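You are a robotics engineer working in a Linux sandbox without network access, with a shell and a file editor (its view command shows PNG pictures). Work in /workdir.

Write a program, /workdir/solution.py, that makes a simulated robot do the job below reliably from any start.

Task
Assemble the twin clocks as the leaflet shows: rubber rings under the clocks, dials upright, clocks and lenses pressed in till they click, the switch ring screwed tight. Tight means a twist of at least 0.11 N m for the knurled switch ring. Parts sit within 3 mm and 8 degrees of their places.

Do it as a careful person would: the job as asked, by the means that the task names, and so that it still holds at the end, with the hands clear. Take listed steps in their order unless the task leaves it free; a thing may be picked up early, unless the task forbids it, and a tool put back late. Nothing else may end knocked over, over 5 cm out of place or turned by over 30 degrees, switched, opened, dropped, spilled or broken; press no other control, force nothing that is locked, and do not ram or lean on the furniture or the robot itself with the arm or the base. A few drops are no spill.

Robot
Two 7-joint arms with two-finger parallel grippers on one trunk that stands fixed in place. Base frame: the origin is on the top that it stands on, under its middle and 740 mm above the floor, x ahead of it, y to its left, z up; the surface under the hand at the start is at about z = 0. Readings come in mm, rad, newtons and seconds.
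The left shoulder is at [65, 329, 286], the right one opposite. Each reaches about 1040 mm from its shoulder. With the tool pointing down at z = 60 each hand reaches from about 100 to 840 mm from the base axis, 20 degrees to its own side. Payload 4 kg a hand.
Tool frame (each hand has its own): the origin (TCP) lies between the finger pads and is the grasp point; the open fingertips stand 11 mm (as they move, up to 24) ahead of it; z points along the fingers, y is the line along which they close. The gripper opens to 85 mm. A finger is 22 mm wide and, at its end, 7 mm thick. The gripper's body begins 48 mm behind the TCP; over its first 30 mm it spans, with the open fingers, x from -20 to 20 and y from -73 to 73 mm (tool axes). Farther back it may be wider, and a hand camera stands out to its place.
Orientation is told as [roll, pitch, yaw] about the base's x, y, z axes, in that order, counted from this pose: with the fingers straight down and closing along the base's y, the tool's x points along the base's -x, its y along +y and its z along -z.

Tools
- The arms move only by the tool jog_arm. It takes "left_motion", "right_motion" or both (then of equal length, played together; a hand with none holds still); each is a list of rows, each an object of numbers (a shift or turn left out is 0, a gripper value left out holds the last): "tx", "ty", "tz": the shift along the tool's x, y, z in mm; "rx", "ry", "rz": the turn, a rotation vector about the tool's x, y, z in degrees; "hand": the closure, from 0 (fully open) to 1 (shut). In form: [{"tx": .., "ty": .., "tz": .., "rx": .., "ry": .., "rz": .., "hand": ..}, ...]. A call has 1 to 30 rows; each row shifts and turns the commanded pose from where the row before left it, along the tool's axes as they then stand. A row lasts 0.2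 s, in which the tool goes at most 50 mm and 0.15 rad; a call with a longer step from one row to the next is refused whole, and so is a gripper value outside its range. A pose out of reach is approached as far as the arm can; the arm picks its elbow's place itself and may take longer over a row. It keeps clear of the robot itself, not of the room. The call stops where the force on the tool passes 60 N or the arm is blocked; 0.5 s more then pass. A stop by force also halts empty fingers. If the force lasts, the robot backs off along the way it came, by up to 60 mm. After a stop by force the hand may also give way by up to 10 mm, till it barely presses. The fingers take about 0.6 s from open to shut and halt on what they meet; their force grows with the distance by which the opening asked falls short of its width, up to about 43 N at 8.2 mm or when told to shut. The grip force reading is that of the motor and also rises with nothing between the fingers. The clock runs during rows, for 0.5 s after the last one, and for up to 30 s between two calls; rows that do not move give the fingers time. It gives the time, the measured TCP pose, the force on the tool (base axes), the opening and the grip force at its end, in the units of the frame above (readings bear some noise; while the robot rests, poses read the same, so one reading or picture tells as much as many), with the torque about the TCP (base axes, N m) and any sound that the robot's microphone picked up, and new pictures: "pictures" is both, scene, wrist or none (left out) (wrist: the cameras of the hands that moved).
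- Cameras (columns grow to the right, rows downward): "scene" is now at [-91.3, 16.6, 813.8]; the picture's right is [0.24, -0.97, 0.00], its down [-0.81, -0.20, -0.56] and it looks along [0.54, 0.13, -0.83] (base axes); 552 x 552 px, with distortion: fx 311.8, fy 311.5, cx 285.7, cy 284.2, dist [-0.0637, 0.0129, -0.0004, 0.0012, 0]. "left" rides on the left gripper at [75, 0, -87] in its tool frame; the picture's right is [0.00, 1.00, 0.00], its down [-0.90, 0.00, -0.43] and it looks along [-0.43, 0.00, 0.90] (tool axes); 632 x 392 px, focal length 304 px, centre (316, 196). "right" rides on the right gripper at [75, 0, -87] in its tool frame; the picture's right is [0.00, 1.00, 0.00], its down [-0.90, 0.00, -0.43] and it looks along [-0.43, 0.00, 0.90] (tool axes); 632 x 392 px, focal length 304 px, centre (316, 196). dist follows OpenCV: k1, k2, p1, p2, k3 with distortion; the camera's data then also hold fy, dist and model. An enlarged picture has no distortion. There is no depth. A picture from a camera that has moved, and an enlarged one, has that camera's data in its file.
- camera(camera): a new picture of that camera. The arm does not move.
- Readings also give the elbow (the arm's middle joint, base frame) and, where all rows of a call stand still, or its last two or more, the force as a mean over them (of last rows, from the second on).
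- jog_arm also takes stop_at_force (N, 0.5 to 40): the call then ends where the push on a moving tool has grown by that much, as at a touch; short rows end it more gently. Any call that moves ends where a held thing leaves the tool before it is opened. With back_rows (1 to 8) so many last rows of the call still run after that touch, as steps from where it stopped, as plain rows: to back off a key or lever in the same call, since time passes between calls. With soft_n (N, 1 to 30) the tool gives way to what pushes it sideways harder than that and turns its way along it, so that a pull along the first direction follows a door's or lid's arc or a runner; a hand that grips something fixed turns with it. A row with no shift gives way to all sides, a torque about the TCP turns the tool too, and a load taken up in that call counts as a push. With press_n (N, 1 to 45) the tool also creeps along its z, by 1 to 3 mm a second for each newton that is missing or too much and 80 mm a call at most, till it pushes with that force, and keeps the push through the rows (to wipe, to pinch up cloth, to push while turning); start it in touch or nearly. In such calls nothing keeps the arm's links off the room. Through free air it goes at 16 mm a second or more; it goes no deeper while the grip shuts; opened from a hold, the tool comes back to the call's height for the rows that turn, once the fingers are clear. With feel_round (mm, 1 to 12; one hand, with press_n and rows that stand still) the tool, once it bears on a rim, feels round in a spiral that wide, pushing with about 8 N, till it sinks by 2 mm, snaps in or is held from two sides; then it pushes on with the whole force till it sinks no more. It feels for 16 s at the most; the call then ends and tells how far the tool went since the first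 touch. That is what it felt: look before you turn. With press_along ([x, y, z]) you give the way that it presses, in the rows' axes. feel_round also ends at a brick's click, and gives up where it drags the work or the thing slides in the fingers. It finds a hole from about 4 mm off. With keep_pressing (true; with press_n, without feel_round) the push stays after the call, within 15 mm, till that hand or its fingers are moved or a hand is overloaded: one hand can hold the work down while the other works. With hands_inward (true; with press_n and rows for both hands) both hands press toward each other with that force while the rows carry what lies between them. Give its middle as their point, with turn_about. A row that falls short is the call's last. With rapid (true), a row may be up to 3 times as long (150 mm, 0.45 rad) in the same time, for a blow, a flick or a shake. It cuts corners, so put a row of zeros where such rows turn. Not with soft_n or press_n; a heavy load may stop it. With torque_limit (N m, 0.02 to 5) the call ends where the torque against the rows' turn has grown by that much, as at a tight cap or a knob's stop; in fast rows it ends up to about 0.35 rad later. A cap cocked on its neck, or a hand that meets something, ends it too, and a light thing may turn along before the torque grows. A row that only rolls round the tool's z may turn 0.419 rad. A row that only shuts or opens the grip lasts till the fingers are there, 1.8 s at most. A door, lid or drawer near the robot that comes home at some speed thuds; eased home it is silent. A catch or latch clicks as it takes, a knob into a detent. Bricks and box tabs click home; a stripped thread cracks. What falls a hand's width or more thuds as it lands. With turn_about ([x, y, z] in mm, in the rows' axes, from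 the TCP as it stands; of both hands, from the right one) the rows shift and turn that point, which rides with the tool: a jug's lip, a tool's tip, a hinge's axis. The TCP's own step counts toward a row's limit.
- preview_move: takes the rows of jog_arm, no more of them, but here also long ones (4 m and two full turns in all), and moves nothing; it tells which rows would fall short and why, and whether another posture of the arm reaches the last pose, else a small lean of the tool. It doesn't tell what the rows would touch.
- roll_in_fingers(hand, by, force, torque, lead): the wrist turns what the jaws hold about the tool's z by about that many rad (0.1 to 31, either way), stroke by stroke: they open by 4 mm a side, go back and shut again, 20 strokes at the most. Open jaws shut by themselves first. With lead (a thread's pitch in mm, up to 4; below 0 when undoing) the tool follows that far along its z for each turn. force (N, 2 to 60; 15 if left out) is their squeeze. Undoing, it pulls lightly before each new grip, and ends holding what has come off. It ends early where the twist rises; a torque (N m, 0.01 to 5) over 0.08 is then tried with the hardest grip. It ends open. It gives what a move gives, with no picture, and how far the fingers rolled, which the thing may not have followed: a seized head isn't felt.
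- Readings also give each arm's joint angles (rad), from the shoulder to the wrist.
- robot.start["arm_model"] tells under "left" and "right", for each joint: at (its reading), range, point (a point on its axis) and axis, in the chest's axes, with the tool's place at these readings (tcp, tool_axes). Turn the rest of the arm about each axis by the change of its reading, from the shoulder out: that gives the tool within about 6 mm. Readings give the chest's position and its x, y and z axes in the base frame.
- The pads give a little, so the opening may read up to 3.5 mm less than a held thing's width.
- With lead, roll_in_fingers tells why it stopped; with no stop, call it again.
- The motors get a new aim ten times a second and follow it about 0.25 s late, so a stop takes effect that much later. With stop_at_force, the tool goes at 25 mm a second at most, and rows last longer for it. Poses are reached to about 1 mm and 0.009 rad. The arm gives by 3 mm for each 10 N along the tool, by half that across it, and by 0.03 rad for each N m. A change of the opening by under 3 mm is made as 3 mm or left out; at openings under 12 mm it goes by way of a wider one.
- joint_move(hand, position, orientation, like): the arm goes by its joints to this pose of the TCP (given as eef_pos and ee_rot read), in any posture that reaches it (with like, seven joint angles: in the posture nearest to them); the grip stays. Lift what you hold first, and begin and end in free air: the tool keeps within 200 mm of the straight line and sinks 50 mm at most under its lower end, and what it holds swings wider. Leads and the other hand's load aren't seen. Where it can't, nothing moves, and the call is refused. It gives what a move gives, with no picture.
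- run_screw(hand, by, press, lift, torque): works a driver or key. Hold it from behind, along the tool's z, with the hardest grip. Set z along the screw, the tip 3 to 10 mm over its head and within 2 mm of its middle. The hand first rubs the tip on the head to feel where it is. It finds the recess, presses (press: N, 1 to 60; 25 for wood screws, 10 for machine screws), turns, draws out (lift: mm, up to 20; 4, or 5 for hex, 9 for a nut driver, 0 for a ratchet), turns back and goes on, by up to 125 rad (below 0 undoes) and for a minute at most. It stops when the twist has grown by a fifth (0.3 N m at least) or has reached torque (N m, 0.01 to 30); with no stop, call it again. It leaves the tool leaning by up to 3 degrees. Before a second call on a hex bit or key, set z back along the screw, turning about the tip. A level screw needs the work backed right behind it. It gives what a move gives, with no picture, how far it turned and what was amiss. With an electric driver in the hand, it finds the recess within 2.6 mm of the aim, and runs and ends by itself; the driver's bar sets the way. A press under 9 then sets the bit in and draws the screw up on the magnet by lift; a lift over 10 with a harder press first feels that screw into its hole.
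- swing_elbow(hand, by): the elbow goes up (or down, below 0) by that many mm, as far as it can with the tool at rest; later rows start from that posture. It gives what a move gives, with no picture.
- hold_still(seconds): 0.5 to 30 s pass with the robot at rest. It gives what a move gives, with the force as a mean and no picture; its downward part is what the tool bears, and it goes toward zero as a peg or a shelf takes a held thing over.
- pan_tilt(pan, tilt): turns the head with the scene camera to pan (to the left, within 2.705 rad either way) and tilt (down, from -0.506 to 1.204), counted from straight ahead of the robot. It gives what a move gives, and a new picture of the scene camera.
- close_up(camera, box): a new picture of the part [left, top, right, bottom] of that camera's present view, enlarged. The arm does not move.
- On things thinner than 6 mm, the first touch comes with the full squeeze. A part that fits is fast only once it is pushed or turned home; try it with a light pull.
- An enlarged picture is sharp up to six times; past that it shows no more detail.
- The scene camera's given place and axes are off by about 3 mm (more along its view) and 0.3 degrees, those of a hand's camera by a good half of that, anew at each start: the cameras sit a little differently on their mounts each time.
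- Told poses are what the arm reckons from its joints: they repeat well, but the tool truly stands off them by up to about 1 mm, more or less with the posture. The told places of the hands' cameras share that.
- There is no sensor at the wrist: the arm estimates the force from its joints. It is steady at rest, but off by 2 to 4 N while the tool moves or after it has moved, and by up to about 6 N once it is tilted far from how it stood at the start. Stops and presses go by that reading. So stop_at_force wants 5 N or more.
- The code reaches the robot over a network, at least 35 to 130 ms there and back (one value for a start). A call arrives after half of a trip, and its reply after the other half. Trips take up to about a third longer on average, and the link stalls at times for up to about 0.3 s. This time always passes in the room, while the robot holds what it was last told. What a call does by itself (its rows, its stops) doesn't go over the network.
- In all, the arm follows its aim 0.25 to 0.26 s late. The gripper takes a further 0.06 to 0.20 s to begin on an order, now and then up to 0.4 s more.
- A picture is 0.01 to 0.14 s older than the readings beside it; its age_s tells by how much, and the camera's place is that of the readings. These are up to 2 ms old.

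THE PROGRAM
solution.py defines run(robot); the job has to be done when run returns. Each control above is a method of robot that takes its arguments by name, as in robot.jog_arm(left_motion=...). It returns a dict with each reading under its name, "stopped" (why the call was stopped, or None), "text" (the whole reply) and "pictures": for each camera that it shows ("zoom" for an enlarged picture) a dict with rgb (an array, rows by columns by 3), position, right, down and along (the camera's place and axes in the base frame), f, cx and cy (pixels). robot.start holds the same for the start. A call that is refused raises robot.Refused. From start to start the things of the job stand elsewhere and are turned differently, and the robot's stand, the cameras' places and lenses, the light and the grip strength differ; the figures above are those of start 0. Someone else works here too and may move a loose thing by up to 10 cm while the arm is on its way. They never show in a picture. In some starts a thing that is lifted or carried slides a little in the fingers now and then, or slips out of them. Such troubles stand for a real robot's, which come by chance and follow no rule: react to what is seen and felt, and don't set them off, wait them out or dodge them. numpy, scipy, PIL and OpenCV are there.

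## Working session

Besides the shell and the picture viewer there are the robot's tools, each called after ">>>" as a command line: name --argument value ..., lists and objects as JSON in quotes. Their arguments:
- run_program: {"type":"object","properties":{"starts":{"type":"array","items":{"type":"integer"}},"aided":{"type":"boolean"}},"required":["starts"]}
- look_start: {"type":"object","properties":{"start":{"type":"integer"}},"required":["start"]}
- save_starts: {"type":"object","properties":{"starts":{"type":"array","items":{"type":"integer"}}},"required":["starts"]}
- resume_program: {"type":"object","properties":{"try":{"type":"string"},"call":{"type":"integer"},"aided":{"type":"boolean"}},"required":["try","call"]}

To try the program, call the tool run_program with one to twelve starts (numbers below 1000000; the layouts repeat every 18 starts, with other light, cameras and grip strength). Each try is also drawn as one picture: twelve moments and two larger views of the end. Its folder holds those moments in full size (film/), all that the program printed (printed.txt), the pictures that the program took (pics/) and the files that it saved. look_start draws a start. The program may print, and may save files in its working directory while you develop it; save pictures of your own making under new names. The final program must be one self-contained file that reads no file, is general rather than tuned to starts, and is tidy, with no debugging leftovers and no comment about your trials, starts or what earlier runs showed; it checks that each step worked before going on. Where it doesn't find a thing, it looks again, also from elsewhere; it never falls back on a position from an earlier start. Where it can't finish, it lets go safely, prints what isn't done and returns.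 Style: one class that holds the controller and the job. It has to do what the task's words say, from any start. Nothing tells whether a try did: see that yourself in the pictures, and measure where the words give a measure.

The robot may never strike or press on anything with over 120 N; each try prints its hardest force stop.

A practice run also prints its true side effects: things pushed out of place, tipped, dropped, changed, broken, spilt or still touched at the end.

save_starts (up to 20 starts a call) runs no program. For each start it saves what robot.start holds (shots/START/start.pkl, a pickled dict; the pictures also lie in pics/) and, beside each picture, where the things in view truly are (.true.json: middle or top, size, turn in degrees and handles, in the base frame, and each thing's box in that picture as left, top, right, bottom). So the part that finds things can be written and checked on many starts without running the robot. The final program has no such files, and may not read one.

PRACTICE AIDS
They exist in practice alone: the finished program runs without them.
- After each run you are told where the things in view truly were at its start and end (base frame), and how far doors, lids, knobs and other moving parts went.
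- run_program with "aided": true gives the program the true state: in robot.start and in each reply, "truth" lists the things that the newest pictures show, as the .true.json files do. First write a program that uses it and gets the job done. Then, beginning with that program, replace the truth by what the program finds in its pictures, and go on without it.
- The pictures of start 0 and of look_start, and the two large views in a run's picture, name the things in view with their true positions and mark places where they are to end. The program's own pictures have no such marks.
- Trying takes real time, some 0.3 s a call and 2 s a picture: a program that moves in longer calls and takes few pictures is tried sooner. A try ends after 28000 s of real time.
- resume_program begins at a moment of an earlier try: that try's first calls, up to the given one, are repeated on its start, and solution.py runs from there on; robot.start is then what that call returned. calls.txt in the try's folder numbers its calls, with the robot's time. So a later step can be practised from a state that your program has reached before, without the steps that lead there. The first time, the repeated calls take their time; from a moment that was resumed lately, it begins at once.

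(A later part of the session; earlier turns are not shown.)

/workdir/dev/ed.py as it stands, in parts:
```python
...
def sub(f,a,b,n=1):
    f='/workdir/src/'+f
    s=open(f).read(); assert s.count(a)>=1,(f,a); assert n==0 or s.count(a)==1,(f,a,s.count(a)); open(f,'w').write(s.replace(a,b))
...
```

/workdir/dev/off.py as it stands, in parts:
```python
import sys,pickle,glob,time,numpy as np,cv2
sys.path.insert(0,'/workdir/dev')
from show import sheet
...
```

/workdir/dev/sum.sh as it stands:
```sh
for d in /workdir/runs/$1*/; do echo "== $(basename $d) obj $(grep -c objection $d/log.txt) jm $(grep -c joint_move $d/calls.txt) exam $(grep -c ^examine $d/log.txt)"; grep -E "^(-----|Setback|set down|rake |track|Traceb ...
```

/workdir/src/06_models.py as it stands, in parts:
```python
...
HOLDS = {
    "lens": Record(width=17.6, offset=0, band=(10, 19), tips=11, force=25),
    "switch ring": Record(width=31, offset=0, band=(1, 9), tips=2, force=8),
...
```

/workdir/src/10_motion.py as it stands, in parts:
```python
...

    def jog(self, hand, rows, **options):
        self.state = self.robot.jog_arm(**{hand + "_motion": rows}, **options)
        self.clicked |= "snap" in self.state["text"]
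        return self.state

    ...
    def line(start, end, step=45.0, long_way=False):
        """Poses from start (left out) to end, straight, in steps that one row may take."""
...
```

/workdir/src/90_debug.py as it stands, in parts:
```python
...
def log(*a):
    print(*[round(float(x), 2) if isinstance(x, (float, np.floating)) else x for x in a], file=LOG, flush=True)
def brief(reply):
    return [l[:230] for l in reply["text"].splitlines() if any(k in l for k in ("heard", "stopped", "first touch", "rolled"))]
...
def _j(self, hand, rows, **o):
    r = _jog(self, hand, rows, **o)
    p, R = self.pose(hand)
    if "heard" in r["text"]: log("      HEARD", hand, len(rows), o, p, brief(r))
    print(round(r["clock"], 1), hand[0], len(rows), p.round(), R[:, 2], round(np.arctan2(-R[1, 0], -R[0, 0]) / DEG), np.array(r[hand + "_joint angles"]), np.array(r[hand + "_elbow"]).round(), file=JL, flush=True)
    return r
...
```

>>> run_program --starts '[9,0,2,7,11,13]' --aided true

```text
start 9: the program ran to its end; ended at 609 s after 432 calls; force stops 0; side effects: none; picture: runs/023_start9/film.png
truly, at the start (base frame, mm): clock housing middle [269.0, 150.0, 59.0], turned -90.0 degrees; rubber mounting ring middle [311.0, 385.0, 24.0], turned -90.0 degrees; rubber mounting ring middle [311.0, 293.0, 24.0], turned -90.0 degrees; green lamp lens middle [185.0, 342.0, 30.0], turned -169.0 degrees; orange lamp lens middle [211.0, 295.0, 30.0], turned -90.0 degrees; blue lamp lens middle [211.0, 385.0, 30.0], turned -90.0 degrees; black speedometer middle [316.0, -75.0, 42.0], turned -70.0 degrees; white rev counter middle [409.0, 10.0, 31.0], turned -180.0 degrees; knurled switch ring middle [216.0, -30.0, 23.0], turned -90.0 degrees; water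 tub middle [466.0, 650.0, 28.0], turned -90.0 degrees; clocks leaflet middle [549.0, 163.0, 133.0], turned -96.0 degrees; clock parts board middle [271.0, 150.0, 13.0], turned -90.0 degrees
truly, at the end (base frame, mm): clock housing middle [269.0, 151.0, 59.0], turned -90.0 degrees; rubber mounting ring middle [319.0, 100.0, 100.0], turned -90.0 degrees; rubber mounting ring middle [319.0, 201.0, 100.0], turned -90.0 degrees; green lamp lens middle [253.0, 187.0, 79.0], turned -169.0 degrees; orange lamp lens middle [253.0, 151.0, 79.0], turned -91.0 degrees; blue lamp lens middle [253.0, 115.0, 79.0], turned -70.0 degrees; black speedometer middle [319.0, 201.0, 95.0], turned -89.0 degrees; white rev counter middle [319.0, 101.0, 95.0], turned -90.0 degrees; knurled switch ring middle [202.0, 150.0, 91.0], turned -87.0 degrees; water tub middle [466.0, 650.0, 28.0], turned -90.0 degrees; yellow duster middle [309.0, -393.0, 22.0], its own corners [[368.0, -370.0, 5.0], [415.0, -434.0, 17.0], [259.0, -335.0, 43.0], [304.0, -303.0, 1.0]], 20% lying open; clock parts board middle [271.0, 150.0, 13.0], turned -90.0 degrees
The twin clocks are assembled.

start 0: the program ran to its end; ended at 580 s after 406 calls; force stops 0; side effects: none; picture: runs/023_start0/film.png
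truly, at the start (base frame, mm): clock housing middle [319.0, 150.0, 59.0], turned -90.0 degrees; rubber mounting ring middle [411.0, 402.0, 24.0], turned 107.0 degrees; rubber mounting ring middle [361.0, 293.0, 24.0], turned -90.0 degrees; green lamp lens middle [261.0, 340.0, 30.0], turned -90.0 degrees; orange lamp lens middle [326.0, 361.0, 30.0], turned 124.0 degrees; blue lamp lens middle [149.0, 379.0, 12.0], turned -105.0 degrees; black speedometer middle [345.0, -94.0, 42.0], turned -141.0 degrees; white rev counter middle [366.0, 5.0, 42.0], turned -115.0 degrees; knurled switch ring middle [266.0, -30.0, 23.0], turned -90.0 degrees; clocks leaflet middle [580.0, 183.0, 133.0], turned -88.0 degrees; clock parts board middle [321.0, 150.0, 13.0], turned -90.0 degrees; water tub middle [516.0, 650.0, 28.0], turned -90.0 degrees
truly, at the end (base frame, mm): clock housing middle [319.0, 151.0, 59.0], turned -90.0 degrees; rubber mounting ring middle [369.0, 201.0, 100.0], turned 106.0 degrees; rubber mounting ring middle [369.0, 100.0, 100.0], turned -90.0 degrees; green lamp lens middle [303.0, 187.0, 79.0], turned -89.0 degrees; orange lamp lens middle [303.0, 151.0, 79.0], turned 124.0 degrees; blue lamp lens middle [303.0, 115.0, 79.0], turned -161.0 degrees; black speedometer middle [369.0, 201.0, 95.0], turned -90.0 degrees; white rev counter middle [369.0, 101.0, 95.0], turned -91.0 degrees; knurled switch ring middle [252.0, 151.0, 91.0], turned -90.0 degrees; yellow duster middle [359.0, -393.0, 22.0], its own corners [[418.0, -370.0, 5.0], [465.0, -434.0, 17.0], [309.0, -335.0, 43.0], [354.0, -303.0, 1.0]], 20% lying open; water tub middle [516.0, 650.0, 28.0], turned -90.0 degrees; clock parts board middle [321.0, 150.0, 13.0], turned -90.0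 degrees; clocks leaflet middle [580.0, 183.0, 133.0], turned -88.0 degrees
The twin clocks are assembled.

start 2: the program ran to its end; ended at 627 s after 376 calls; force stops 0; side effects: none; picture: runs/023_start2/film.png
truly, at the start (base frame, mm): clock housing middle [319.0, 50.0, 59.0], turned -90.0 degrees; rubber mounting ring middle [361.0, 285.0, 24.0], turned -90.0 degrees; rubber mounting ring middle [361.0, 193.0, 24.0], turned -90.0 degrees; green lamp lens middle [195.0, 220.0, 9.0], turned 99.0 degrees; orange lamp lens middle [193.0, 191.0, 9.0], turned -89.0 degrees; blue lamp lens middle [261.0, 285.0, 30.0], turned -90.0 degrees; black speedometer middle [410.0, -200.0, 42.0], turned 141.0 degrees; white rev counter middle [415.0, -94.0, 42.0], turned 116.0 degrees; knurled switch ring middle [266.0, -130.0, 23.0], turned -90.0 degrees; clocks leaflet middle [598.0, 56.0, 133.0], turned -95.0 degrees; clock parts board middle [321.0, 50.0, 13.0], turned -90.0 degrees; water tub middle [516.0, 550.0, 28.0], turned -90.0 degrees
truly, at the end (base frame, mm): clock housing middle [319.0, 51.0, 59.0], turned -90.0 degrees; rubber mounting ring middle [368.0, 101.0, 100.0], turned -88.0 degrees; rubber mounting ring middle [370.0, 1.0, 100.0], turned -88.0 degrees; green lamp lens middle [302.0, 87.0, 79.0], turned 110.0 degrees; orange lamp lens middle [303.0, 51.0, 79.0], turned -9.0 degrees; blue lamp lens middle [303.0, 15.0, 80.0], turned -90.0 degrees; black speedometer middle [368.0, 101.0, 95.0], turned -90.0 degrees; white rev counter middle [369.0, 1.0, 95.0], turned -90.0 degrees; knurled switch ring middle [252.0, 50.0, 91.0], turned -90.0 degrees; yellow duster middle [359.0, -493.0, 22.0], its own corners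 [[418.0, -470.0, 5.0], [465.0, -534.0, 17.0], [309.0, -435.0, 43.0], [354.0, -403.0, 1.0]], 20% lying open; water tub middle [516.0, 550.0, 28.0], turned -90.0 degrees
The twin clocks are assembled.

start 7: the program ran to its end; ended at 517 s after 348 calls; force stops 0; side effects: none; picture: runs/023_start7/film.png
truly, at the start (base frame, mm): clock housing middle [319.0, 100.0, 59.0], turned -90.0 degrees; rubber mounting ring middle [425.0, 341.0, 24.0], turned 117.0 degrees; rubber mounting ring middle [361.0, 243.0, 24.0], turned -90.0 degrees; green lamp lens middle [309.0, 344.0, 30.0], turned -165.0 degrees; orange lamp lens middle [296.0, 303.0, 30.0], turned 44.0 degrees; blue lamp lens middle [199.0, 301.0, 12.0], turned -140.0 degrees; black speedometer middle [309.0, -148.0, 42.0], turned 80.0 degrees; white rev counter middle [464.0, -44.0, 30.0], turned 160.0 degrees; knurled switch ring middle [266.0, -80.0, 23.0], turned -90.0 degrees; clocks leaflet middle [586.0, 104.0, 133.0], turned -89.0 degrees; clock parts board middle [321.0, 100.0, 13.0], turned -90.0 degrees
truly, at the end (base frame, mm): clock housing middle [319.0, 100.0, 59.0], turned -90.0 degrees; rubber mounting ring middle [369.0, 51.0, 100.0], turned 116.0 degrees; rubber mounting ring middle [369.0, 151.0, 100.0], turned -92.0 degrees; green lamp lens middle [303.0, 136.0, 79.0], turned -164.0 degrees; orange lamp lens middle [303.0, 100.0, 79.0], turned 46.0 degrees; blue lamp lens middle [303.0, 64.0, 79.0], turned -140.0 degrees; black speedometer middle [369.0, 150.0, 95.0], turned -90.0 degrees; white rev counter middle [369.0, 50.0, 95.0], turned -90.0 degrees; knurled switch ring middle [252.0, 100.0, 91.0], turned -93.0 degrees; yellow duster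 middle [359.0, -443.0, 22.0], its own corners [[418.0, -420.0, 5.0], [465.0, -484.0, 17.0], [309.0, -385.0, 43.0], [354.0, -353.0, 1.0]], 20% lying open; water tub middle [516.0, 600.0, 28.0], turned -90.0 degrees
The twin clocks are assembled.

start 11: the program ran to its end; ended at 612 s after 395 calls; force stops 0; side effects: none; picture: runs/023_start11/film.png
truly, at the start (base frame, mm): clock housing middle [319.0, 150.0, 59.0], turned -90.0 degrees; rubber mounting ring middle [361.0, 385.0, 24.0], turned -90.0 degrees; rubber mounting ring middle [438.0, 362.0, 20.0], turned -172.0 degrees; green lamp lens middle [291.0, 356.0, 30.0], turned 75.0 degrees; orange lamp lens middle [298.0, 299.0, 30.0], turned -62.0 degrees; blue lamp lens middle [149.0, 353.0, 9.0], turned 99.0 degrees; black speedometer middle [379.0, -97.0, 42.0], turned -84.0 degrees; white rev counter middle [366.0, 5.0, 42.0], turned -115.0 degrees; knurled switch ring middle [266.0, -30.0, 23.0], turned -90.0 degrees; clocks leaflet middle [569.0, 42.0, 133.0], turned -88.0 degrees; clock parts board middle [321.0, 150.0, 13.0], turned -90.0 degrees; water tub middle [516.0, 650.0, 28.0], turned -90.0 degrees
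truly, at the end (base frame, mm): clock housing middle [319.0, 150.0, 59.0], turned -90.0 degrees; rubber mounting ring middle [369.0, 201.0, 100.0], turned -90.0 degrees; rubber mounting ring middle [370.0, 100.0, 100.0], turned -172.0 degrees; green lamp lens middle [303.0, 186.0, 79.0], turned 77.0 degrees; orange lamp lens middle [303.0, 150.0, 79.0], turned -62.0 degrees; blue lamp lens middle [303.0, 114.0, 79.0], turned -64.0 degrees; black speedometer middle [369.0, 200.0, 95.0], turned -90.0 degrees; white rev counter middle [369.0, 100.0, 95.0], turned -89.0 degrees; knurled switch ring middle [252.0, 150.0, 91.0], turned -90.0 degrees; yellow duster middle [359.0, -393.0, 22.0], its own corners [[418.0, -370.0, 5.0], [465.0, -434.0, 17.0], [309.0, -335.0, 43.0], [354.0, -303.0, 1.0]], 20% lying open; water tub middle [516.0, 650.0, 28.0], turned -90.0 degrees; clock parts board middle [321.0, 150.0, 13.0], turned -90.0 degrees
The twin clocks are assembled.

start 13: the program ran to its end; ended at 489 s after 332 calls; force stops 0; side effects: none; picture: runs/023_start13/film.png
truly, at the start (base frame, mm): clock housing middle [319.0, 50.0, 59.0], turned -90.0 degrees; rubber mounting ring middle [361.0, 285.0, 24.0], turned -90.0 degrees; rubber mounting ring middle [441.0, 259.0, 19.0], turned 97.0 degrees; green lamp lens middle [298.0, 252.0, 30.0], turned 151.0 degrees; orange lamp lens middle [215.0, 241.0, 30.0], turned 46.0 degrees; blue lamp lens middle [261.0, 285.0, 30.0], turned -90.0 degrees; black speedometer middle [312.0, -199.0, 42.0], turned -129.0 degrees; white rev counter middle [366.0, -95.0, 42.0], turned -115.0 degrees; knurled switch ring middle [266.0, -130.0, 23.0], turned -90.0 degrees; clocks leaflet middle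 [598.0, 73.0, 133.0], turned -91.0 degrees; clock parts board middle [321.0, 50.0, 13.0], turned -90.0 degrees; water tub middle [516.0, 550.0, 28.0], turned -90.0 degrees
truly, at the end (base frame, mm): clock housing middle [319.0, 50.0, 59.0], turned -90.0 degrees; rubber mounting ring middle [369.0, 100.0, 100.0], turned -92.0 degrees; rubber mounting ring middle [369.0, 0.0, 100.0], turned 98.0 degrees; orange lamp lens middle [303.0, 50.0, 79.0], turned 46.0 degrees; blue lamp lens middle [303.0, 14.0, 79.0], turned -89.0 degrees; black speedometer middle [369.0, 100.0, 95.0], turned -89.0 degrees; white rev counter middle [369.0, 0.0, 95.0], turned -90.0 degrees; knurled switch ring middle [252.0, 50.0, 91.0], turned -89.0 degrees; yellow duster middle [359.0, -493.0, 22.0], its own corners [[418.0, -470.0, 5.0], [465.0, -534.0, 17.0], [309.0, -435.0, 43.0], [354.0, -403.0, 1.0]], 20% lying open; water tub middle [516.0, 550.0, 28.0], turned -90.0 degrees
The twin clocks are assembled.
```

```bash
cd /workdir; sh dev/sum.sh 023; grep -h "HEARD\|unfold\|refused" runs/023*/log.txt | cut -c1-170 | grep -v "'press_n'" | head -30; echo; grep -h -B1 "^sits? .*lens" runs/023*/log.txt | grep -v "^--" | cut -c1-120 | head -40
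```

```text
== 023_start0 obj 13 jm 0 exam 11
[green 42] [orange 80] [blue 117] 
   set down at [260.4   26.05  18.  ] tool z [ 0.16 -0.28 -0.95] axis [ 0.47 -0.81 -0.34] [blue 182] 
   set down at [245.25 -93.93  18.  ] tool z [ 0.53 -0.54 -0.65] axis [-0.  0.  1.] [blue 225] 
   Setback: the fingers did not close on the blue lens  [blue 252] [switch 294] [rubber 426] [rubber 462] [black 496] [white 536] 
== 023_start11 obj 6 jm 0 exam 11
[green 40] 
   set down at [380.74 295.14  18.  ] tool z [-0.34  0.   -0.94] axis [ 0. -0.  1.] [green 75] [orange 114] [blue 163] 
   Setback: the fingers met something on their way to the blue lens  [blue 211] 
   set down at [320.76 280.07  18.  ] tool z [-0.   -0.86 -0.51] axis [-0.  0.  1.] [blue 262] [switch 302] [rubber 436] [rubber 473] [black 523] [white 565] 
== 023_start13 obj 18 jm 0 exam 8
[green 42] [orange 83] [blue 131] [switch 172] [rubber 316] [rubber 349] [black 400] [white 448] 
== 023_start2 obj 1 jm 0 exam 10
[green 44] 
   set down at [ 261.23 -193.81   18.  ] tool z [-0.55 -0.32 -0.77] axis [0. 0. 1.] [green 100] [orange 150] 
   set down at [ 291.23 -193.76   18.  ] tool z [ 0.   -0.64 -0.77] axis [-0. -0.  1.] [orange 213] [blue 258] [switch 302] [rubber 440] [rubber 491] [black 532] [white 574] 
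== 023_start7 obj 8 jm 0 exam 9
[green 42] [orange 77] [blue 117] [switch 166] [rubber 302] [rubber 338] [black 374] [white 420] 
   set down at [ 365.75 -129.57   18.  ] tool z [ 0.54 -0.54 -0.65] axis [-0. -0.  1.] [white 466] 
== 023_start9 obj 62 jm 1 exam 10
[green 48] [orange 97] [blue 147] 
   set down at [284.67   9.08  18.  ] tool z [-0.08  0.33 -0.94] axis [ 0. -0.  1.] [blue 189] [switch 237] [rubber 369] [rubber 422] [black 462] [white 504] 
   set down at [284.64 -50.92  18.  ] tool z [ 0.66 -0.38 -0.65] axis [0. 0. 1.] [white 559] 
      HEARD right 1 {} [303.  114.5 102.1] ['heard: snap']
      HEARD right 1 {} [303.6  14.4 103.2] ['heard: pop']

   TRUE [-0.31 -0.35  0.  ] tilt 0 yaw -89.0
sits? green lens [ 0.25 -0.5   1.5 ] 0.34 [0.65 0.39 0.7  0.45]
   TRUE [1.13 0.23 0.  ] tilt 0 yaw 125.0
sits? orange lens [-0.31  0.31  0.54] 0.91 [0.74 0.44 0.74 0.44]
   TRUE [-0.29  0.77  0.  ] tilt 0 yaw -161.0
sits? blue lens [-0.83  0.6   1.52] 0.7 [0.77 0.49 0.71 0.52]
   TRUE [-0.1  -0.92  0.  ] tilt 0 yaw 77.0
sits? green lens [-0.19  0.01  1.24] 0.42 [0.79 0.45 0.69 0.47]
   TRUE [-0.31 -0.15  0.  ] tilt 0 yaw -62.0
sits? orange lens [0.55 0.32 2.08] 0.8 [0.81 0.41 0.7  0.44]
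   TRUE [-0.37 -0.26  0.  ] tilt 0 yaw -64.0
sits? blue lens [ 0.07 -0.03  1.48] 0.53 [0.76 0.46 0.69 0.49]
   TRUE [-0.27 -0.77  0.  ] tilt 0 yaw 151.0
sits? green lens [ 0.34 -0.22  1.46] 0.18 [0.8  0.47 0.74 0.45]
   TRUE [-1.11 -0.69  0.  ] tilt 0 yaw 46.0
sits? orange lens [-0.57 -0.47  0.77] 0.4 [0.86 0.45 0.79 0.46]
   TRUE [-0.78 -0.41  0.  ] tilt 0 yaw -89.0
sits? blue lens [-0.42  0.26  1.25] 0.15 [0.82 0.52 0.72 0.5 ]
   TRUE [-0.94 -0.67  0.  ] tilt 0 yaw 110.0
sits? green lens [-0.17  0.12  1.6 ] 0.58 [0.76 0.43 0.68 0.48]
   TRUE [-0.83 -0.68  0.  ] tilt 0 yaw -10.0
sits? orange lens [0.17 0.15 1.4 ] 0.8 [0.85 0.38 0.7  0.39]
   TRUE [-0.77 -0.26  1.  ] tilt 0 yaw -91.0
sits? blue lens [0.12 0.09 2.58] 0.65 [0.84 0.49 0.73 0.49]
   TRUE [ 0.21 -1.25  0.  ] tilt 0 yaw -164.0
sits? green lens [-0.17  0.21  1.54] 0.63 [0.79 0.44 0.65 0.46]
   TRUE [ 0.36 -1.32  0.  ] tilt 0 yaw 46.0
sits? orange lens [-0.12  0.03  1.36] 0.38 [0.84 0.42 0.78 0.47]
   TRUE [ 0.1  -1.12  0.  ] tilt 0 yaw -140.0
sits? blue lens [-0.14  0.03  1.44] 0.7 [0.75 0.52 0.69 0.52]
   TRUE [0.76 0.36 0.  ] tilt 0 yaw -169.0
sits? green lens [-0.21  0.45  1.11] 0.14 [0.81 0.44 0.73 0.49]
   TRUE [ 0.57 -0.19  0.  ] tilt 0 yaw -91.0
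sits? orange lens [-0.8   0.29  1.28] 0.28 [0.75 0.43 0.76 0.46]
   TRUE [ 0.38 -0.19  0.  ] tilt 0 yaw -70.0
sits? blue lens [-0.48  0.5   1.91] 0.27 [0.77 0.52 0.73 0.48]
```

```bash
cd /workdir && cut -c1-220 runs/023_start2/log.txt | sed -n '/^----- blue/,/^----- switch/p'; awk '$1>284 && $1<302' runs/023_start2/joints.txt | cut -c1-60;  cut -c1-220 runs/023_start0/log.txt | grep -B6 -A6 "HEARD right 1 "; grep -h "^press 25" runs/023*/log.txt | cut -c1-140; grep -h "^press 28" runs/023*/log.txt | cut -c1-140
```

```text
----- blue lens 258.1
survey [-0.54 -0.22  0.  ] 0.91
examine blue lens [254.72 281.66  41.  ] -> [261.05 284.98  30.  ] [0. 0. 1.] [0.75 0.43 0.79 0.4 ]
options 24 ['r0.8', 'r0.8', 'r0.8', 'r0.8']
grasp right [ 0.    0.   23.36] [ 0.  0. -1.] tool z [-0. -0. -1.] x [-0.38  0.93  0.  ] 34.6 0.81
confirm [ 0.33  0.08 -0.  ] [0.79 0.4 ] 0.04
closed 18.0 42.9 [-1.7, -0.6, 0.9]
width 18.0
sight seat [-0.16 -0.41  0.05] 0.94
width 18.0
in hand [-0.17  0.51 -0.09] [0.6  0.45] lower [-0.01  0.01  2.89] 0.6
   TRUE [ 0.88 -0.04  0.3 ] tilt 0 yaw -90.0
width 18.0
enter foot 73.59 72.3 [ -0.29  -0.17 -67.9 ] [-0.4, 1.9, 1.8] []
      HEARD right 10 {'press_n': 25, 'press_along': [0.0029999955000020247, 0.004999956666803334, 0.9999830000856664]} [303.4  14.2 102.1] ['heard: snap']
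press 25 {} [303.4  14.2 102.1] [  0.    -0.17 -67.9 ] [-5.6, -8.3, 24.6] ['heard: snap']
pressed foot 66.99 67.0
      HEARD right 1 {} [303.6  14.4 103.2] ['heard: pop']
   TRUE [-0.77 -0.26  1.  ] tilt 0 yaw -91.0
sits? blue lens [0.12 0.09 2.58] 0.65 [0.84 0.49 0.73 0.49]
----- switch ring 302.2
284.4 r 1 [262. 285.  53.] [ 0. -0. -1.] -68 [ 0.91  1.28 -1
285.5 r 2 [262. 285.  65.] [-0.01 -0.   -1.  ] -68 [ 0.91  1
286.9 r 4 [261. 284. 136.] [-0.  0. -1.] -68 [ 0.92  1.18 -1
289.9 r 11 [323. -32. 158.] [ 0.01  0.   -1.  ] -68 [ 0.05  
292.2 r 6 [302.  14. 119.] [ 0.01 -0.   -1.  ] -68 [ 0.23  0
293.7 r 4 [303.  14. 109.] [-0. -0. -1.] -68 [ 0.23  0.95 -1
296.3 r 10 [303.  14. 102.] [ 0. -0. -1.] -68 [ 0.24  0.96 -
298.2 r 1 [304.  14. 103.] [ 0. -0. -1.] -68 [ 0.24  0.95 -1
299.5 r 3 [304.  15. 152.] [ 0. -0. -1.] -68 [ 0.21  0.88 -1
300.6 r 1 [301.  -2. 182.] [-0. -0. -1.] -68 [ 0.14  0.83 -1
in hand [ 0.1  -0.36 -1.29] [0.51 0.44] lower [-0.01 -0.02  2.3 ] 0.52
   TRUE [-0.37  0.06 -0.  ] tilt 0 yaw -161.0
width 18.1
enter foot 72.49 72.3 [  -0.4    -0.17 -177.9 ] [-0.4, 1.1, 0.2] []
press 25 {} [303.2 114.2 102.1] [   0.      0.   -178.02] [-2.5, -6.8, 25.4] []
pressed foot 68.48 67.0
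      HEARD right 1 {} [303.  114.5 102.1] ['heard: snap']
   TRUE [-0.29  0.77  0.  ] tilt 0 yaw -161.0
sits? blue lens [-0.83  0.6   1.52] 0.7 [0.77 0.49 0.71 0.52]
----- switch ring 294.9
survey [-0.26  0.26  0.  ] 0.85
examine switch ring [266.89 -28.91  25.  ] -> [266.16 -29.52  23.  ] [ 0. -0.  1.] [0.74 0.45 0.68 0.33]
options 30 ['r0.8', 'r0.8', 'r0.8', 'r0.8']
press 25 {} [303.  185.6 102.7] [   0.23    0.23 -117.69] [-2.5, -9.4, 24.0] ['heard: snap']
press 25 {} [302.6 149.7 102.6] [ 0.4  -0.29 68.58] [-6.4, 1.9, 24.1] ['heard: snap']
press 25 {} [303.2 114.2 102.1] [   0.      0.   -178.02] [-2.5, -6.8, 25.4] []
press 25 {} [302.7 186.7 102.7] [-0.11 -0.4  66.18] [-3.1, 1.5, 24.8] ['heard: snap']
press 25 {} [303.1 149.7 102.2] [  0.     0.   -72.31] [-3.3, -9.3, 24.5] []
press 25 {} [302.9 113.7 102.3] [  0.4    0.29 -72.71] [-4.3, -7.7, 24.5] ['heard: snap']
press 25 {} [302.8  86.2 102.6] [  0.4    0.69 -73.91] [-1.8, -7.7, 24.3] ['heard: snap']
press 25 {} [303.   49.6 103.8] [  0.63   0.8  -63.08] [-3.1, -5.1, 25.3] ['heard: snap']
press 25 {} [303.   14.2 103.3] [  0.29   0.23 -72.48] [-3.4, -3.2, 24.4] ['heard: snap']
press 25 {} [304.4  86.3 102.3] [ 0.   -0.23 65.09] [-3.4, 7.2, 24.8] []
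press 25 {} [304.2  50.8 102.6] [-0.11 -0.06 70.82] [-2.1, 4.2, 24.9] ['heard: snap']
press 25 {} [303.4  14.2 102.1] [  0.    -0.17 -67.9 ] [-5.6, -8.3, 24.6] ['heard: snap']
press 25 {} [302.9 137.1 102. ] [-0.23  0.11 64.11] [-3.3, 2.6, 23.9] ['heard: snap']
press 25 {} [302.3 101.  103.2] [   0.11    0.   -121.75] [-5.4, -6.0, 26.7] ['heard: snap']
press 25 {} [298.2  64.5 102.2] [   0.11    0.   -175.1 ] [-4.5, -4.6, 23.8] []
press 25 {} [252.1 186.  102.6] [  0.11  -0.11 129.09] [-2.5, -8.9, 24.8] ['heard: snap']
press 25 {} [252.6 150.5 102.6] [  0.    -0.29 -74.6 ] [-1.8, -8.1, 26.6] ['heard: snap']
press 25 {} [252.9 114.  102. ] [  0.11  -0.11 -64.69] [-0.5, -6.7, 25.2] []
press 28 {} [369.  200.8 126.7] [  0.11   0.11 -60.5 ] [-4.1, -10.5, 27.3] ['heard: snap']
press 28 {} [368.9 100.7 125.8] [  0.     0.29 -89.27] [-5.3, -7.8, 25.7] ['heard: snap']
press 28 {} [369.7 201.9 124.5] [   0.29    0.4  -117.28] [-4.0, -7.3, 25.4] ['heard: snap']
press 28 {} [369.3 100.4 124.3] [  0.11  -0.4  -95.63] [-4.4, -7.1, 25.8] ['heard: snap']
press 28 {} [369.  100.2 127.2] [ -0.17   0.29 106.17] [-5.0, 5.9, 26.5] ['heard: snap']
press 28 {} [368.7   1.  126.4] [  0.4   -0.97 -88.12] [-1.8, -4.8, 26.2] ['heard: snap']
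press 28 {} [368.4 101.1 127. ] [ -0.23  -0.29 -32.26] [-2.3, -7.4, 26.9] ['heard: snap']
press 28 {} [368.    1.8 126.9] [  0.29  -0.23 -25.61] [-7.2, -6.0, 26.6] ['heard: snap']
press 28 {} [368.8 150.9 126.8] [   0.23   -0.4  -134.19] [-5.0, 0.4, 27.3] ['heard: snap']
press 28 {} [368.4  50.8 125.5] [ -0.11   0.23 121.47] [-7.6, -5.6, 26.1] ['heard: snap']
press 28 {} [317.7 199.4 126.6] [   0.23    0.11 -129.43] [-1.3, -11.7, 26.8] ['heard: snap']
press 28 {} [319.2 100.  126.6] [  0.29   0.   -20.91] [-1.5, -6.1, 26.6] ['heard: snap']
```

```bash
cd /workdir && cut -c1-200 runs/023_start0/log.txt | sed -n '/^----- blue lens 182/,/^sight seat/p' | grep -v objection; echo; cut -c1-200 runs/023_start11/log.txt | sed -n '/^----- blue lens 163/,/^----- blue lens 262/p' | grep -v objection;  grep -h -A4 "^press 25.*\[\]$" runs/023*/log.txt | cut -c1-150 | grep -v "TRUE\|sits\|pressed foot"
```

```text
----- blue lens 182.3
survey [ 1.31  0.66 -0.  ] 0.86
examine blue lens [256.36  26.28  33.  ] -> [257.01  32.17  27.43] [ 0.54 -0.79  0.3 ] [0.72 0.4  0.7  0.35 0.67 0.35]
options 0 []
options 30 ['r1.6', 'r1.7', 'l1.9', 'r2.0']
grasp right [-0.08  0.   22.96] [-0.77  0.   -0.64] tool z [-0.22  0.32 -0.92] x [-0.52  0.76  0.39] 34.6 1.65
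confirm [-0.21  0.11  0.01] [0.72 0.3 ] 0.02
closed 17.6 43.1 [0.8, 1.0, 0.1]
width 17.6
width 17.6
in hand [-0.22  0.26 -0.2 ] [0.51 0.34] lower [-0.41  0.01  5.71] 0.33
   TRUE [ 0.79  0.11 -0.2 ] tilt 70 yaw -156.0
set down at [245.25 -93.93  18.  ] tool z [ 0.53 -0.54 -0.65] axis [-0.  0.  1.]
width 17.6
landed [-0.51  0.8   1.03]
----- blue lens 225.0
survey [ 1.32  0.67 -0.  ] 0.86
examine blue lens [242.2  -92.77  33.  ] -> [243.78 -93.11  30.  ] [-0. -0.  1.] [0.76 0.47 0.77 0.37]
options 30 ['l0.0', 'l0.0', 'l0.0', 'l0.0']
grasp left [ 0.    0.   23.36] [ 0.  0. -1.] tool z [ 0.  0. -1.] x [-0.38 -0.93 -0.  ] 34.6 0.0
confirm [-0.88  0.17 -0.  ] [0.8  0.45] 0.02
closed 0.0 31.5 [-1.4, 0.2, -0.8]
Setback: the fingers did not close on the blue lens 
----- blue lens 252.0
survey [ 1.35  0.64 -0.  ] 0.86
examine blue lens [294.96 -94.26  31.  ] -> [296.   -94.16  30.  ] [-0.  0.  1.] [0.78 0.47 0.52 0.32]
options 30 ['r1.5', 'r1.5', 'r1.6', 'l1.7']
grasp right [ 0.    0.   23.36] [ 0.  0. -1.] tool z [ 0. -0. -1.] x [1.   0.04 0.  ] 34.6 1.5
confirm [ 0.05 -0.01 -0.  ] [0.77 0.37] 0.03
closed 18.1 42.6 [0.6, 0.1, -0.3]
width 18.1
sight seat [ 1.54  0.42 -0.11] 0.93

----- blue lens 163.4
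survey [-0.09  0.28 -0.  ] 0.83
examine blue lens [155.74 351.76  15.  ] -> [150.13 353.61   9.69] [ 0.99  0.03 -0.16] [0.67 0.51 0.69 0.5 ]
options 0 []
options 5 ['l3.3', 'l4.5', 'r5.8', 'r7.0']
grasp left [-4.39  0.   23.27] [-0.64  0.   -0.77] tool z [-0.86 -0.03 -0.51] x [-0.51 -0.02  0.86] 34.6 3.31
confirm [ 0.4   0.09 -0.4 ] [0.68 0.45] 0.01
   touch [4.86 0.99 3.12] [0.3, -1.0, 2.1] stopped in row 4 (left hand): the force on the tool changed by as much as was asked; the commanded pose now lies on the row's line, as far along as th
   touch [1.86 0.29 2.42] [-0.3, -1.2, 1.8] stopped in row 3 (left hand): the force on the tool changed by as much as was asked; the commanded pose now lies on the row's line, as far along as th
   touch [2.76 0.29 3.52] [0.0, -1.1, 2.5] stopped in row 2 (left hand): the force on the tool changed by as much as was asked; the commanded pose now lies on the row's line, as far along as th
   touch [2.56 0.29 2.42] [0.6, -1.7, -0.3] stopped in row 3 (left hand): the force on the tool changed by as much as was asked; the commanded pose now lies on the row's line, as far along as th
down [2.56 0.29 2.42] [0.6, -1.7, -0.3]
Setback: the fingers met something on their way to the blue lens 
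----- blue lens 211.3
survey [-0.18  0.31 -0.  ] 0.84
examine blue lens [155.59 351.88  15.  ] -> [150.63 353.63   9.73] [ 1.    0.04 -0.08] [0.68 0.48 0.67 0.47]
options 0 []
options 4 ['l4.4', 'l4.8', 'r5.6', 'l7.6']
grasp left [-0.17  0.   22.61] [ 0.87  0.   -0.5 ] tool z [-0.57 -0.02 -0.82] x [ 0.82  0.03 -0.57] 34.6 4.42
confirm [ 0.04  0.1  -0.02] [0.72 0.38] 0.0
closed 17.6 34.9 [-1.9, -0.7, -1.0]
width 17.6
width 17.6
in hand [-0.71 -0.06 -0.18] [0.39 0.27] lower [0.25 0.02 3.33] 0.15
   TRUE [-0.3   0.18  0.17] tilt 93 yaw 98.0
set down at [320.76 280.07  18.  ] tool z [-0.   -0.86 -0.51] axis [-0.  0.  1.]
width 17.6
landed [ 1.02 -0.38  0.64]
----- blue lens 262.7
press 25 {} [303.2 114.2 102.1] [   0.      0.   -178.02] [-2.5, -6.8, 25.4] []
      HEARD right 1 {} [303.  114.5 102.1] ['heard: snap']
--
press 25 {} [303.1 149.7 102.2] [  0.     0.   -72.31] [-3.3, -9.3, 24.5] []
      HEARD right 10 {'press_n': 34, 'press_along': [0.004999979166692708, -0.004999916667083331, 0.9999750002083325]} [303.4 150.6 114.5] ['heard: sn
press 34 {} [303.4 150.6 114.5] [  0.69  -0.17 -72.36] [-4.7, -11.0, 33.8] ['heard: snap']
--
press 25 {} [304.4  86.3 102.3] [ 0.   -0.23 65.09] [-3.4, 7.2, 24.8] []
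      HEARD left 10 {'press_n': 34, 'press_along': [-0.004999979166692709, 0.0, 0.9999875000260419]} [304.1  86.5 114.8] ['heard: snap']
press 34 {} [304.1  86.5 114.8] [-0.29  0.   65.03] [-4.4, 8.0, 34.2] ['heard: snap']
--
press 25 {} [298.2  64.5 102.2] [   0.11    0.   -175.1 ] [-4.5, -4.6, 23.8] []
      HEARD right 10 {'press_n': 34, 'press_along': [-1.3552527156068805e-20, -0.0019999986666669333, 0.9999980000006667]} [303.   66.5 114.6] ['heard
press 34 {} [303.   66.5 114.6] [  -0.11    0.11 -175.1 ] [-7.1, -6.0, 33.8] ['heard: snap']
--
press 25 {} [252.9 114.  102. ] [  0.11  -0.11 -64.69] [-0.5, -6.7, 25.2] []
      HEARD right 10 {'press_n': 34, 'press_along': [0.001999998666666934, -0.0009999978333343417, 0.9999975000017085]} [252.9 115.  114.4] ['heard: s
press 34 {} [252.9 115.  114.4] [  0.57  -0.11 -64.69] [1.6, -6.1, 33.8] ['heard: snap']
```

```bash
cd /workdir && python - <<'E'
import sys; sys.path.insert(0,'/workdir/dev')
from ed import *
sub('10_motion.py','''        self.clicked |= "snap" in self.state["text"]
''','''        sounds = " ".join(line for line in self.state["text"].splitlines() if line.startswith("heard"))
        self.clicked = (self.clicked or "snap" in sounds) and "pop" not in sounds
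''')
sub('10_motion.py','''    def jog(self, hand, rows, **options):
''','''    def jog(self, hand, rows, **options):
        """Moves a hand, and listens for a part that snaps in or pops out again."""
''')
sub('06_models.py','band=(10, 19), tips=11, force=25','band=(10, 19), tips=12, force=25')
sub('90_debug.py','log("      HEARD", hand, len(rows), o, p, brief(r))','log("      HEARD", hand, len(rows), list(o), p, brief(r), r.get("heard"))')
E
sh build.sh
```

```text
(no output)
```

>>> run_program --starts '[3,14,16,17,20,26]' --aided true

```text
start 3: the program ran to its end; ended at 1987 s after 1104 calls; force stops 0; side effects: none; picture: runs/024_start3/film.png
truly, at the start (base frame, mm): clock housing middle [319.0, 150.0, 59.0], turned -90.0 degrees; rubber mounting ring middle [361.0, 385.0, 24.0], turned -90.0 degrees; rubber mounting ring middle [361.0, 293.0, 24.0], turned -90.0 degrees; green lamp lens middle [222.0, 316.0, 30.0], turned -88.0 degrees; orange lamp lens middle [295.0, 329.0, 30.0], turned 93.0 degrees; blue lamp lens middle [214.0, 387.0, 30.0], turned 89.0 degrees; black speedometer middle [394.0, -95.0, 42.0], turned -53.0 degrees; white rev counter middle [413.0, 6.0, 42.0], turned 3.0 degrees; knurled switch ring middle [266.0, -30.0, 23.0], turned -90.0 degrees; clock parts board middle [321.0, 150.0, 13.0], turned -90.0 degrees; water tub middle [516.0, 650.0, 28.0], turned -90.0 degrees; clocks leaflet middle [574.0, 182.0, 133.0], turned -90.0 degrees
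truly, at the end (base frame, mm): clock housing middle [319.0, 151.0, 59.0], turned -90.0 degrees; rubber mounting ring middle [369.0, 201.0, 100.0], turned -89.0 degrees; rubber mounting ring middle [368.0, 101.0, 100.0], turned -90.0 degrees; green lamp lens middle [303.0, 187.0, 79.0], turned -85.0 degrees; orange lamp lens middle [303.0, 151.0, 79.0], turned 93.0 degrees; blue lamp lens middle [302.0, 115.0, 79.0], turned 112.0 degrees; black speedometer middle [369.0, 200.0, 95.0], turned -85.0 degrees; white rev counter middle [368.0, 100.0, 95.0], turned -90.0 degrees; knurled switch ring middle [249.0, 146.0, 96.0], turned 137.0 degrees; yellow duster middle [359.0, -393.0, 22.0], its own corners [[418.0, -370.0, 5.0], [465.0, -434.0, 17.0], [309.0, -335.0, 43.0], [354.0, -303.0, 1.0]], 20% lying open; water tub middle [516.0, 650.0, 28.0], turned -90.0 degrees; clock parts board middle [321.0, 150.0, 13.0], turned -90.0 degrees; clocks leaflet middle [574.0, 182.0, 133.0], turned -90.0 degrees
Not done: switch ring

start 14: the program ran to its end; ended at 482 s after 306 calls; force stops 0; side effects: none; picture: runs/024_start14/film.png
truly, at the start (base frame, mm): clock housing middle [269.0, 50.0, 59.0], turned -90.0 degrees; rubber mounting ring middle [278.0, 297.0, 24.0], turned -8.0 degrees; rubber mounting ring middle [311.0, 193.0, 24.0], turned -90.0 degrees; green lamp lens middle [169.0, 211.0, 30.0], turned 70.0 degrees; orange lamp lens middle [211.0, 195.0, 30.0], turned -90.0 degrees; blue lamp lens middle [187.0, 291.0, 30.0], turned 26.0 degrees; black speedometer middle [316.0, -175.0, 42.0], turned -70.0 degrees; white rev counter middle [316.0, -95.0, 42.0], turned -115.0 degrees; knurled switch ring middle [216.0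, -130.0, 23.0], turned -90.0 degrees; clocks leaflet middle [527.0, -56.0, 133.0], turned -82.0 degrees; clock parts board middle [271.0, 50.0, 13.0], turned -90.0 degrees
truly, at the end (base frame, mm): clock housing middle [269.0, 50.0, 59.0], turned -90.0 degrees; rubber mounting ring middle [319.0, 101.0, 100.0], turned -7.0 degrees; rubber mounting ring middle [319.0, 0.0, 100.0], turned -89.0 degrees; orange lamp lens middle [253.0, 50.0, 79.0], turned -90.0 degrees; blue lamp lens middle [253.0, 14.0, 79.0], turned 26.0 degrees; black speedometer middle [319.0, 100.0, 95.0], turned -90.0 degrees; white rev counter middle [319.0, 0.0, 95.0], turned -90.0 degrees; knurled switch ring middle [202.0, 50.0, 91.0], turned -92.0 degrees; yellow duster middle [309.0, -493.0, 22.0], its own corners [[368.0, -470.0, 5.0], [415.0, -534.0, 17.0], [259.0, -435.0, 43.0], [304.0, -403.0, 1.0]], 20% lying open; water tub middle [466.0, 550.0, 28.0], turned -90.0 degrees
The twin clocks are assembled.

start 16: the program ran to its end; ended at 481 s after 305 calls; force stops 0; side effects: none; picture: runs/024_start16/film.png
truly, at the start (base frame, mm): clock housing middle [319.0, 50.0, 59.0], turned -90.0 degrees; rubber mounting ring middle [422.0, 280.0, 24.0], turned 111.0 degrees; rubber mounting ring middle [361.0, 193.0, 24.0], turned -90.0 degrees; green lamp lens middle [261.0, 240.0, 30.0], turned -90.0 degrees; orange lamp lens middle [261.0, 195.0, 30.0], turned -90.0 degrees; blue lamp lens middle [200.0, 250.0, 12.0], turned -90.0 degrees; black speedometer middle [366.0, -175.0, 42.0], turned -70.0 degrees; white rev counter middle [366.0, -95.0, 42.0], turned -115.0 degrees; knurled switch ring middle [266.0, -130.0, 23.0], turned -90.0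 degrees; clocks leaflet middle [586.0, 97.0, 133.0], turned -89.0 degrees; clock parts board middle [321.0, 50.0, 13.0], turned -90.0 degrees; water tub middle [516.0, 550.0, 28.0], turned -90.0 degrees
truly, at the end (base frame, mm): clock housing middle [319.0, 50.0, 59.0], turned -90.0 degrees; rubber mounting ring middle [369.0, 101.0, 100.0], turned 108.0 degrees; rubber mounting ring middle [369.0, 1.0, 100.0], turned -90.0 degrees; green lamp lens middle [303.0, 86.0, 79.0], turned -91.0 degrees; orange lamp lens middle [303.0, 50.0, 79.0], turned -92.0 degrees; blue lamp lens middle [303.0, 14.0, 79.0], turned -90.0 degrees; black speedometer middle [369.0, 100.0, 95.0], turned -90.0 degrees; white rev counter middle [369.0, 0.0, 95.0], turned -90.0 degrees; knurled switch ring middle [252.0, 50.0, 91.0], turned -105.0 degrees; yellow duster middle [359.0, -493.0, 22.0], its own corners [[418.0, -470.0, 5.0], [465.0, -534.0, 17.0], [309.0, -435.0, 43.0], [354.0, -403.0, 1.0]], 20% lying open; water tub middle [516.0, 550.0, 28.0], turned -90.0 degrees
The twin clocks are assembled.

start 17: the program ran to its end; ended at 635 s after 451 calls; force stops 0; side effects: none; picture: runs/024_start17/film.png
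truly, at the start (base frame, mm): clock housing middle [315.0, 134.0, 59.0], turned -87.0 degrees; rubber mounting ring middle [346.0, 371.0, 24.0], turned -87.0 degrees; rubber mounting ring middle [425.0, 293.0, 21.0], turned 24.0 degrees; green lamp lens middle [275.0, 323.0, 30.0], turned -140.0 degrees; orange lamp lens middle [291.0, 278.0, 30.0], turned -177.0 degrees; black speedometer middle [373.0, -88.0, 42.0], turned -67.0 degrees; white rev counter middle [369.0, -9.0, 42.0], turned -112.0 degrees; knurled switch ring middle [271.0, -48.0, 23.0], turned -87.0 degrees; clock parts board middle [317.0, 134.0, 13.0], turned -87.0 degrees; clocks leaflet middle [580.0, 194.0, 133.0], turned -89.0 degrees; yellow duster middle [359.0, -393.0, 22.0], its own corners [[418.0, -370.0, 5.0], [465.0, -434.0, 17.0], [309.0, -335.0, 43.0], [354.0, -303.0, 1.0]], 20% lying open
truly, at the end (base frame, mm): clock housing middle [315.0, 135.0, 59.0], turned -87.0 degrees; rubber mounting ring middle [363.0, 187.0, 100.0], turned -88.0 degrees; rubber mounting ring middle [367.0, 87.0, 100.0], turned 17.0 degrees; green lamp lens middle [298.0, 170.0, 79.0], turned -140.0 degrees; orange lamp lens middle [299.0, 134.0, 79.0], turned -177.0 degrees; blue lamp lens middle [301.0, 98.0, 79.0], turned -97.0 degrees; black speedometer middle [363.0, 187.0, 95.0], turned -87.0 degrees; white rev counter middle [367.0, 87.0, 95.0], turned -87.0 degrees; knurled switch ring middle [248.0, 132.0, 91.0], turned -87.0 degrees; yellow duster middle [359.0, -393.0, 22.0], its own corners [[418.0, -370.0, 5.0], [465.0, -434.0, 17.0], [309.0, -335.0, 43.0], [354.0, -303.0, 1.0]], 20% lying open; water tub middle [516.0, 650.0, 28.0], turned -90.0 degrees; clocks leaflet middle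 [580.0, 194.0, 133.0], turned -89.0 degrees
The twin clocks are assembled.

start 20: the program ran to its end; ended at 724 s after 477 calls; force stops 0; side effects: none; picture: runs/024_start20/film.png
truly, at the start (base frame, mm): clock housing middle [319.0, 50.0, 59.0], turned -90.0 degrees; rubber mounting ring middle [361.0, 285.0, 24.0], turned -90.0 degrees; rubber mounting ring middle [361.0, 193.0, 24.0], turned -90.0 degrees; green lamp lens middle [195.0, 220.0, 9.0], turned 99.0 degrees; orange lamp lens middle [193.0, 191.0, 9.0], turned -89.0 degrees; blue lamp lens middle [261.0, 285.0, 30.0], turned -90.0 degrees; black speedometer middle [410.0, -200.0, 42.0], turned 141.0 degrees; white rev counter middle [415.0, -94.0, 42.0], turned 116.0 degrees; knurled switch ring middle [266.0, -130.0, 23.0], turned -90.0 degrees; clock parts board middle [321.0, 50.0, 13.0], turned -90.0 degrees; clocks leaflet middle [598.0, 56.0, 133.0], turned -95.0 degrees
truly, at the end (base frame, mm): clock housing middle [319.0, 50.0, 59.0], turned -90.0 degrees; rubber mounting ring middle [369.0, 101.0, 100.0], turned -91.0 degrees; rubber mounting ring middle [369.0, 1.0, 100.0], turned -90.0 degrees; green lamp lens middle [303.0, 86.0, 79.0], turned 160.0 degrees; orange lamp lens middle [303.0, 50.0, 79.0], turned -4.0 degrees; blue lamp lens middle [303.0, 14.0, 79.0], turned -87.0 degrees; black speedometer middle [369.0, 100.0, 95.0], turned -90.0 degrees; white rev counter middle [369.0, 0.0, 95.0], turned -90.0 degrees; knurled switch ring middle [252.0, 51.0, 91.0], turned -97.0 degrees; yellow duster middle [359.0, -493.0, 22.0], its own corners [[418.0, -470.0, 5.0], [465.0, -534.0, 17.0], [309.0, -435.0, 43.0], [354.0, -403.0, 1.0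]], 20% lying open; water tub middle [516.0, 550.0, 28.0], turned -90.0 degrees
The twin clocks are assembled.

start 26: the program ran to its end; ended at 567 s after 367 calls; force stops 0; side effects: none; picture: runs/024_start26/film.png
truly, at the start (base frame, mm): clock housing middle [267.0, 62.0, 59.0], turned -85.0 degrees; rubber mounting ring middle [255.0, 310.0, 24.0], turned -40.0 degrees; rubber mounting ring middle [370.0, 245.0, 21.0], turned 9.0 degrees; green lamp lens middle [261.0, 226.0, 30.0], turned 154.0 degrees; orange lamp lens middle [135.0, 194.0, 12.0], turned -130.0 degrees; blue lamp lens middle [149.0, 258.0, 30.0], turned -58.0 degrees; black speedometer middle [306.0, -187.0, 42.0], turned 23.0 degrees; white rev counter middle [326.0, -79.0, 42.0], turned -110.0 degrees; knurled switch ring middle [229.0, -122.0, 23.0], turned -85.0 degrees; clocks leaflet middle [537.0, 73.0, 133.0], turned -85.0 degrees; clock parts board middle [269.0, 62.0, 13.0], turned -85.0 degrees
truly, at the end (base frame, mm): clock housing middle [267.0, 62.0, 59.0], turned -85.0 degrees; rubber mounting ring middle [312.0, 116.0, 100.0], turned -41.0 degrees; rubber mounting ring middle [321.0, 16.0, 100.0], turned 17.0 degrees; green lamp lens middle [248.0, 97.0, 79.0], turned 153.0 degrees; orange lamp lens middle [251.0, 61.0, 79.0], turned -130.0 degrees; blue lamp lens middle [254.0, 25.0, 79.0], turned -58.0 degrees; black speedometer middle [313.0, 116.0, 95.0], turned -84.0 degrees; white rev counter middle [321.0, 16.0, 95.0], turned -86.0 degrees; knurled switch ring middle [200.0, 57.0, 91.0], turned -87.0 degrees; yellow duster middle [309.0, -443.0, 22.0], its own corners [[368.0, -420.0, 5.0], [415.0, -484.0, 17.0], [259.0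, -385.0, 43.0], [304.0, -353.0, 1.0]], 20% lying open; water tub middle [466.0, 600.0, 28.0], turned -90.0 degrees
The twin clocks are assembled.
```

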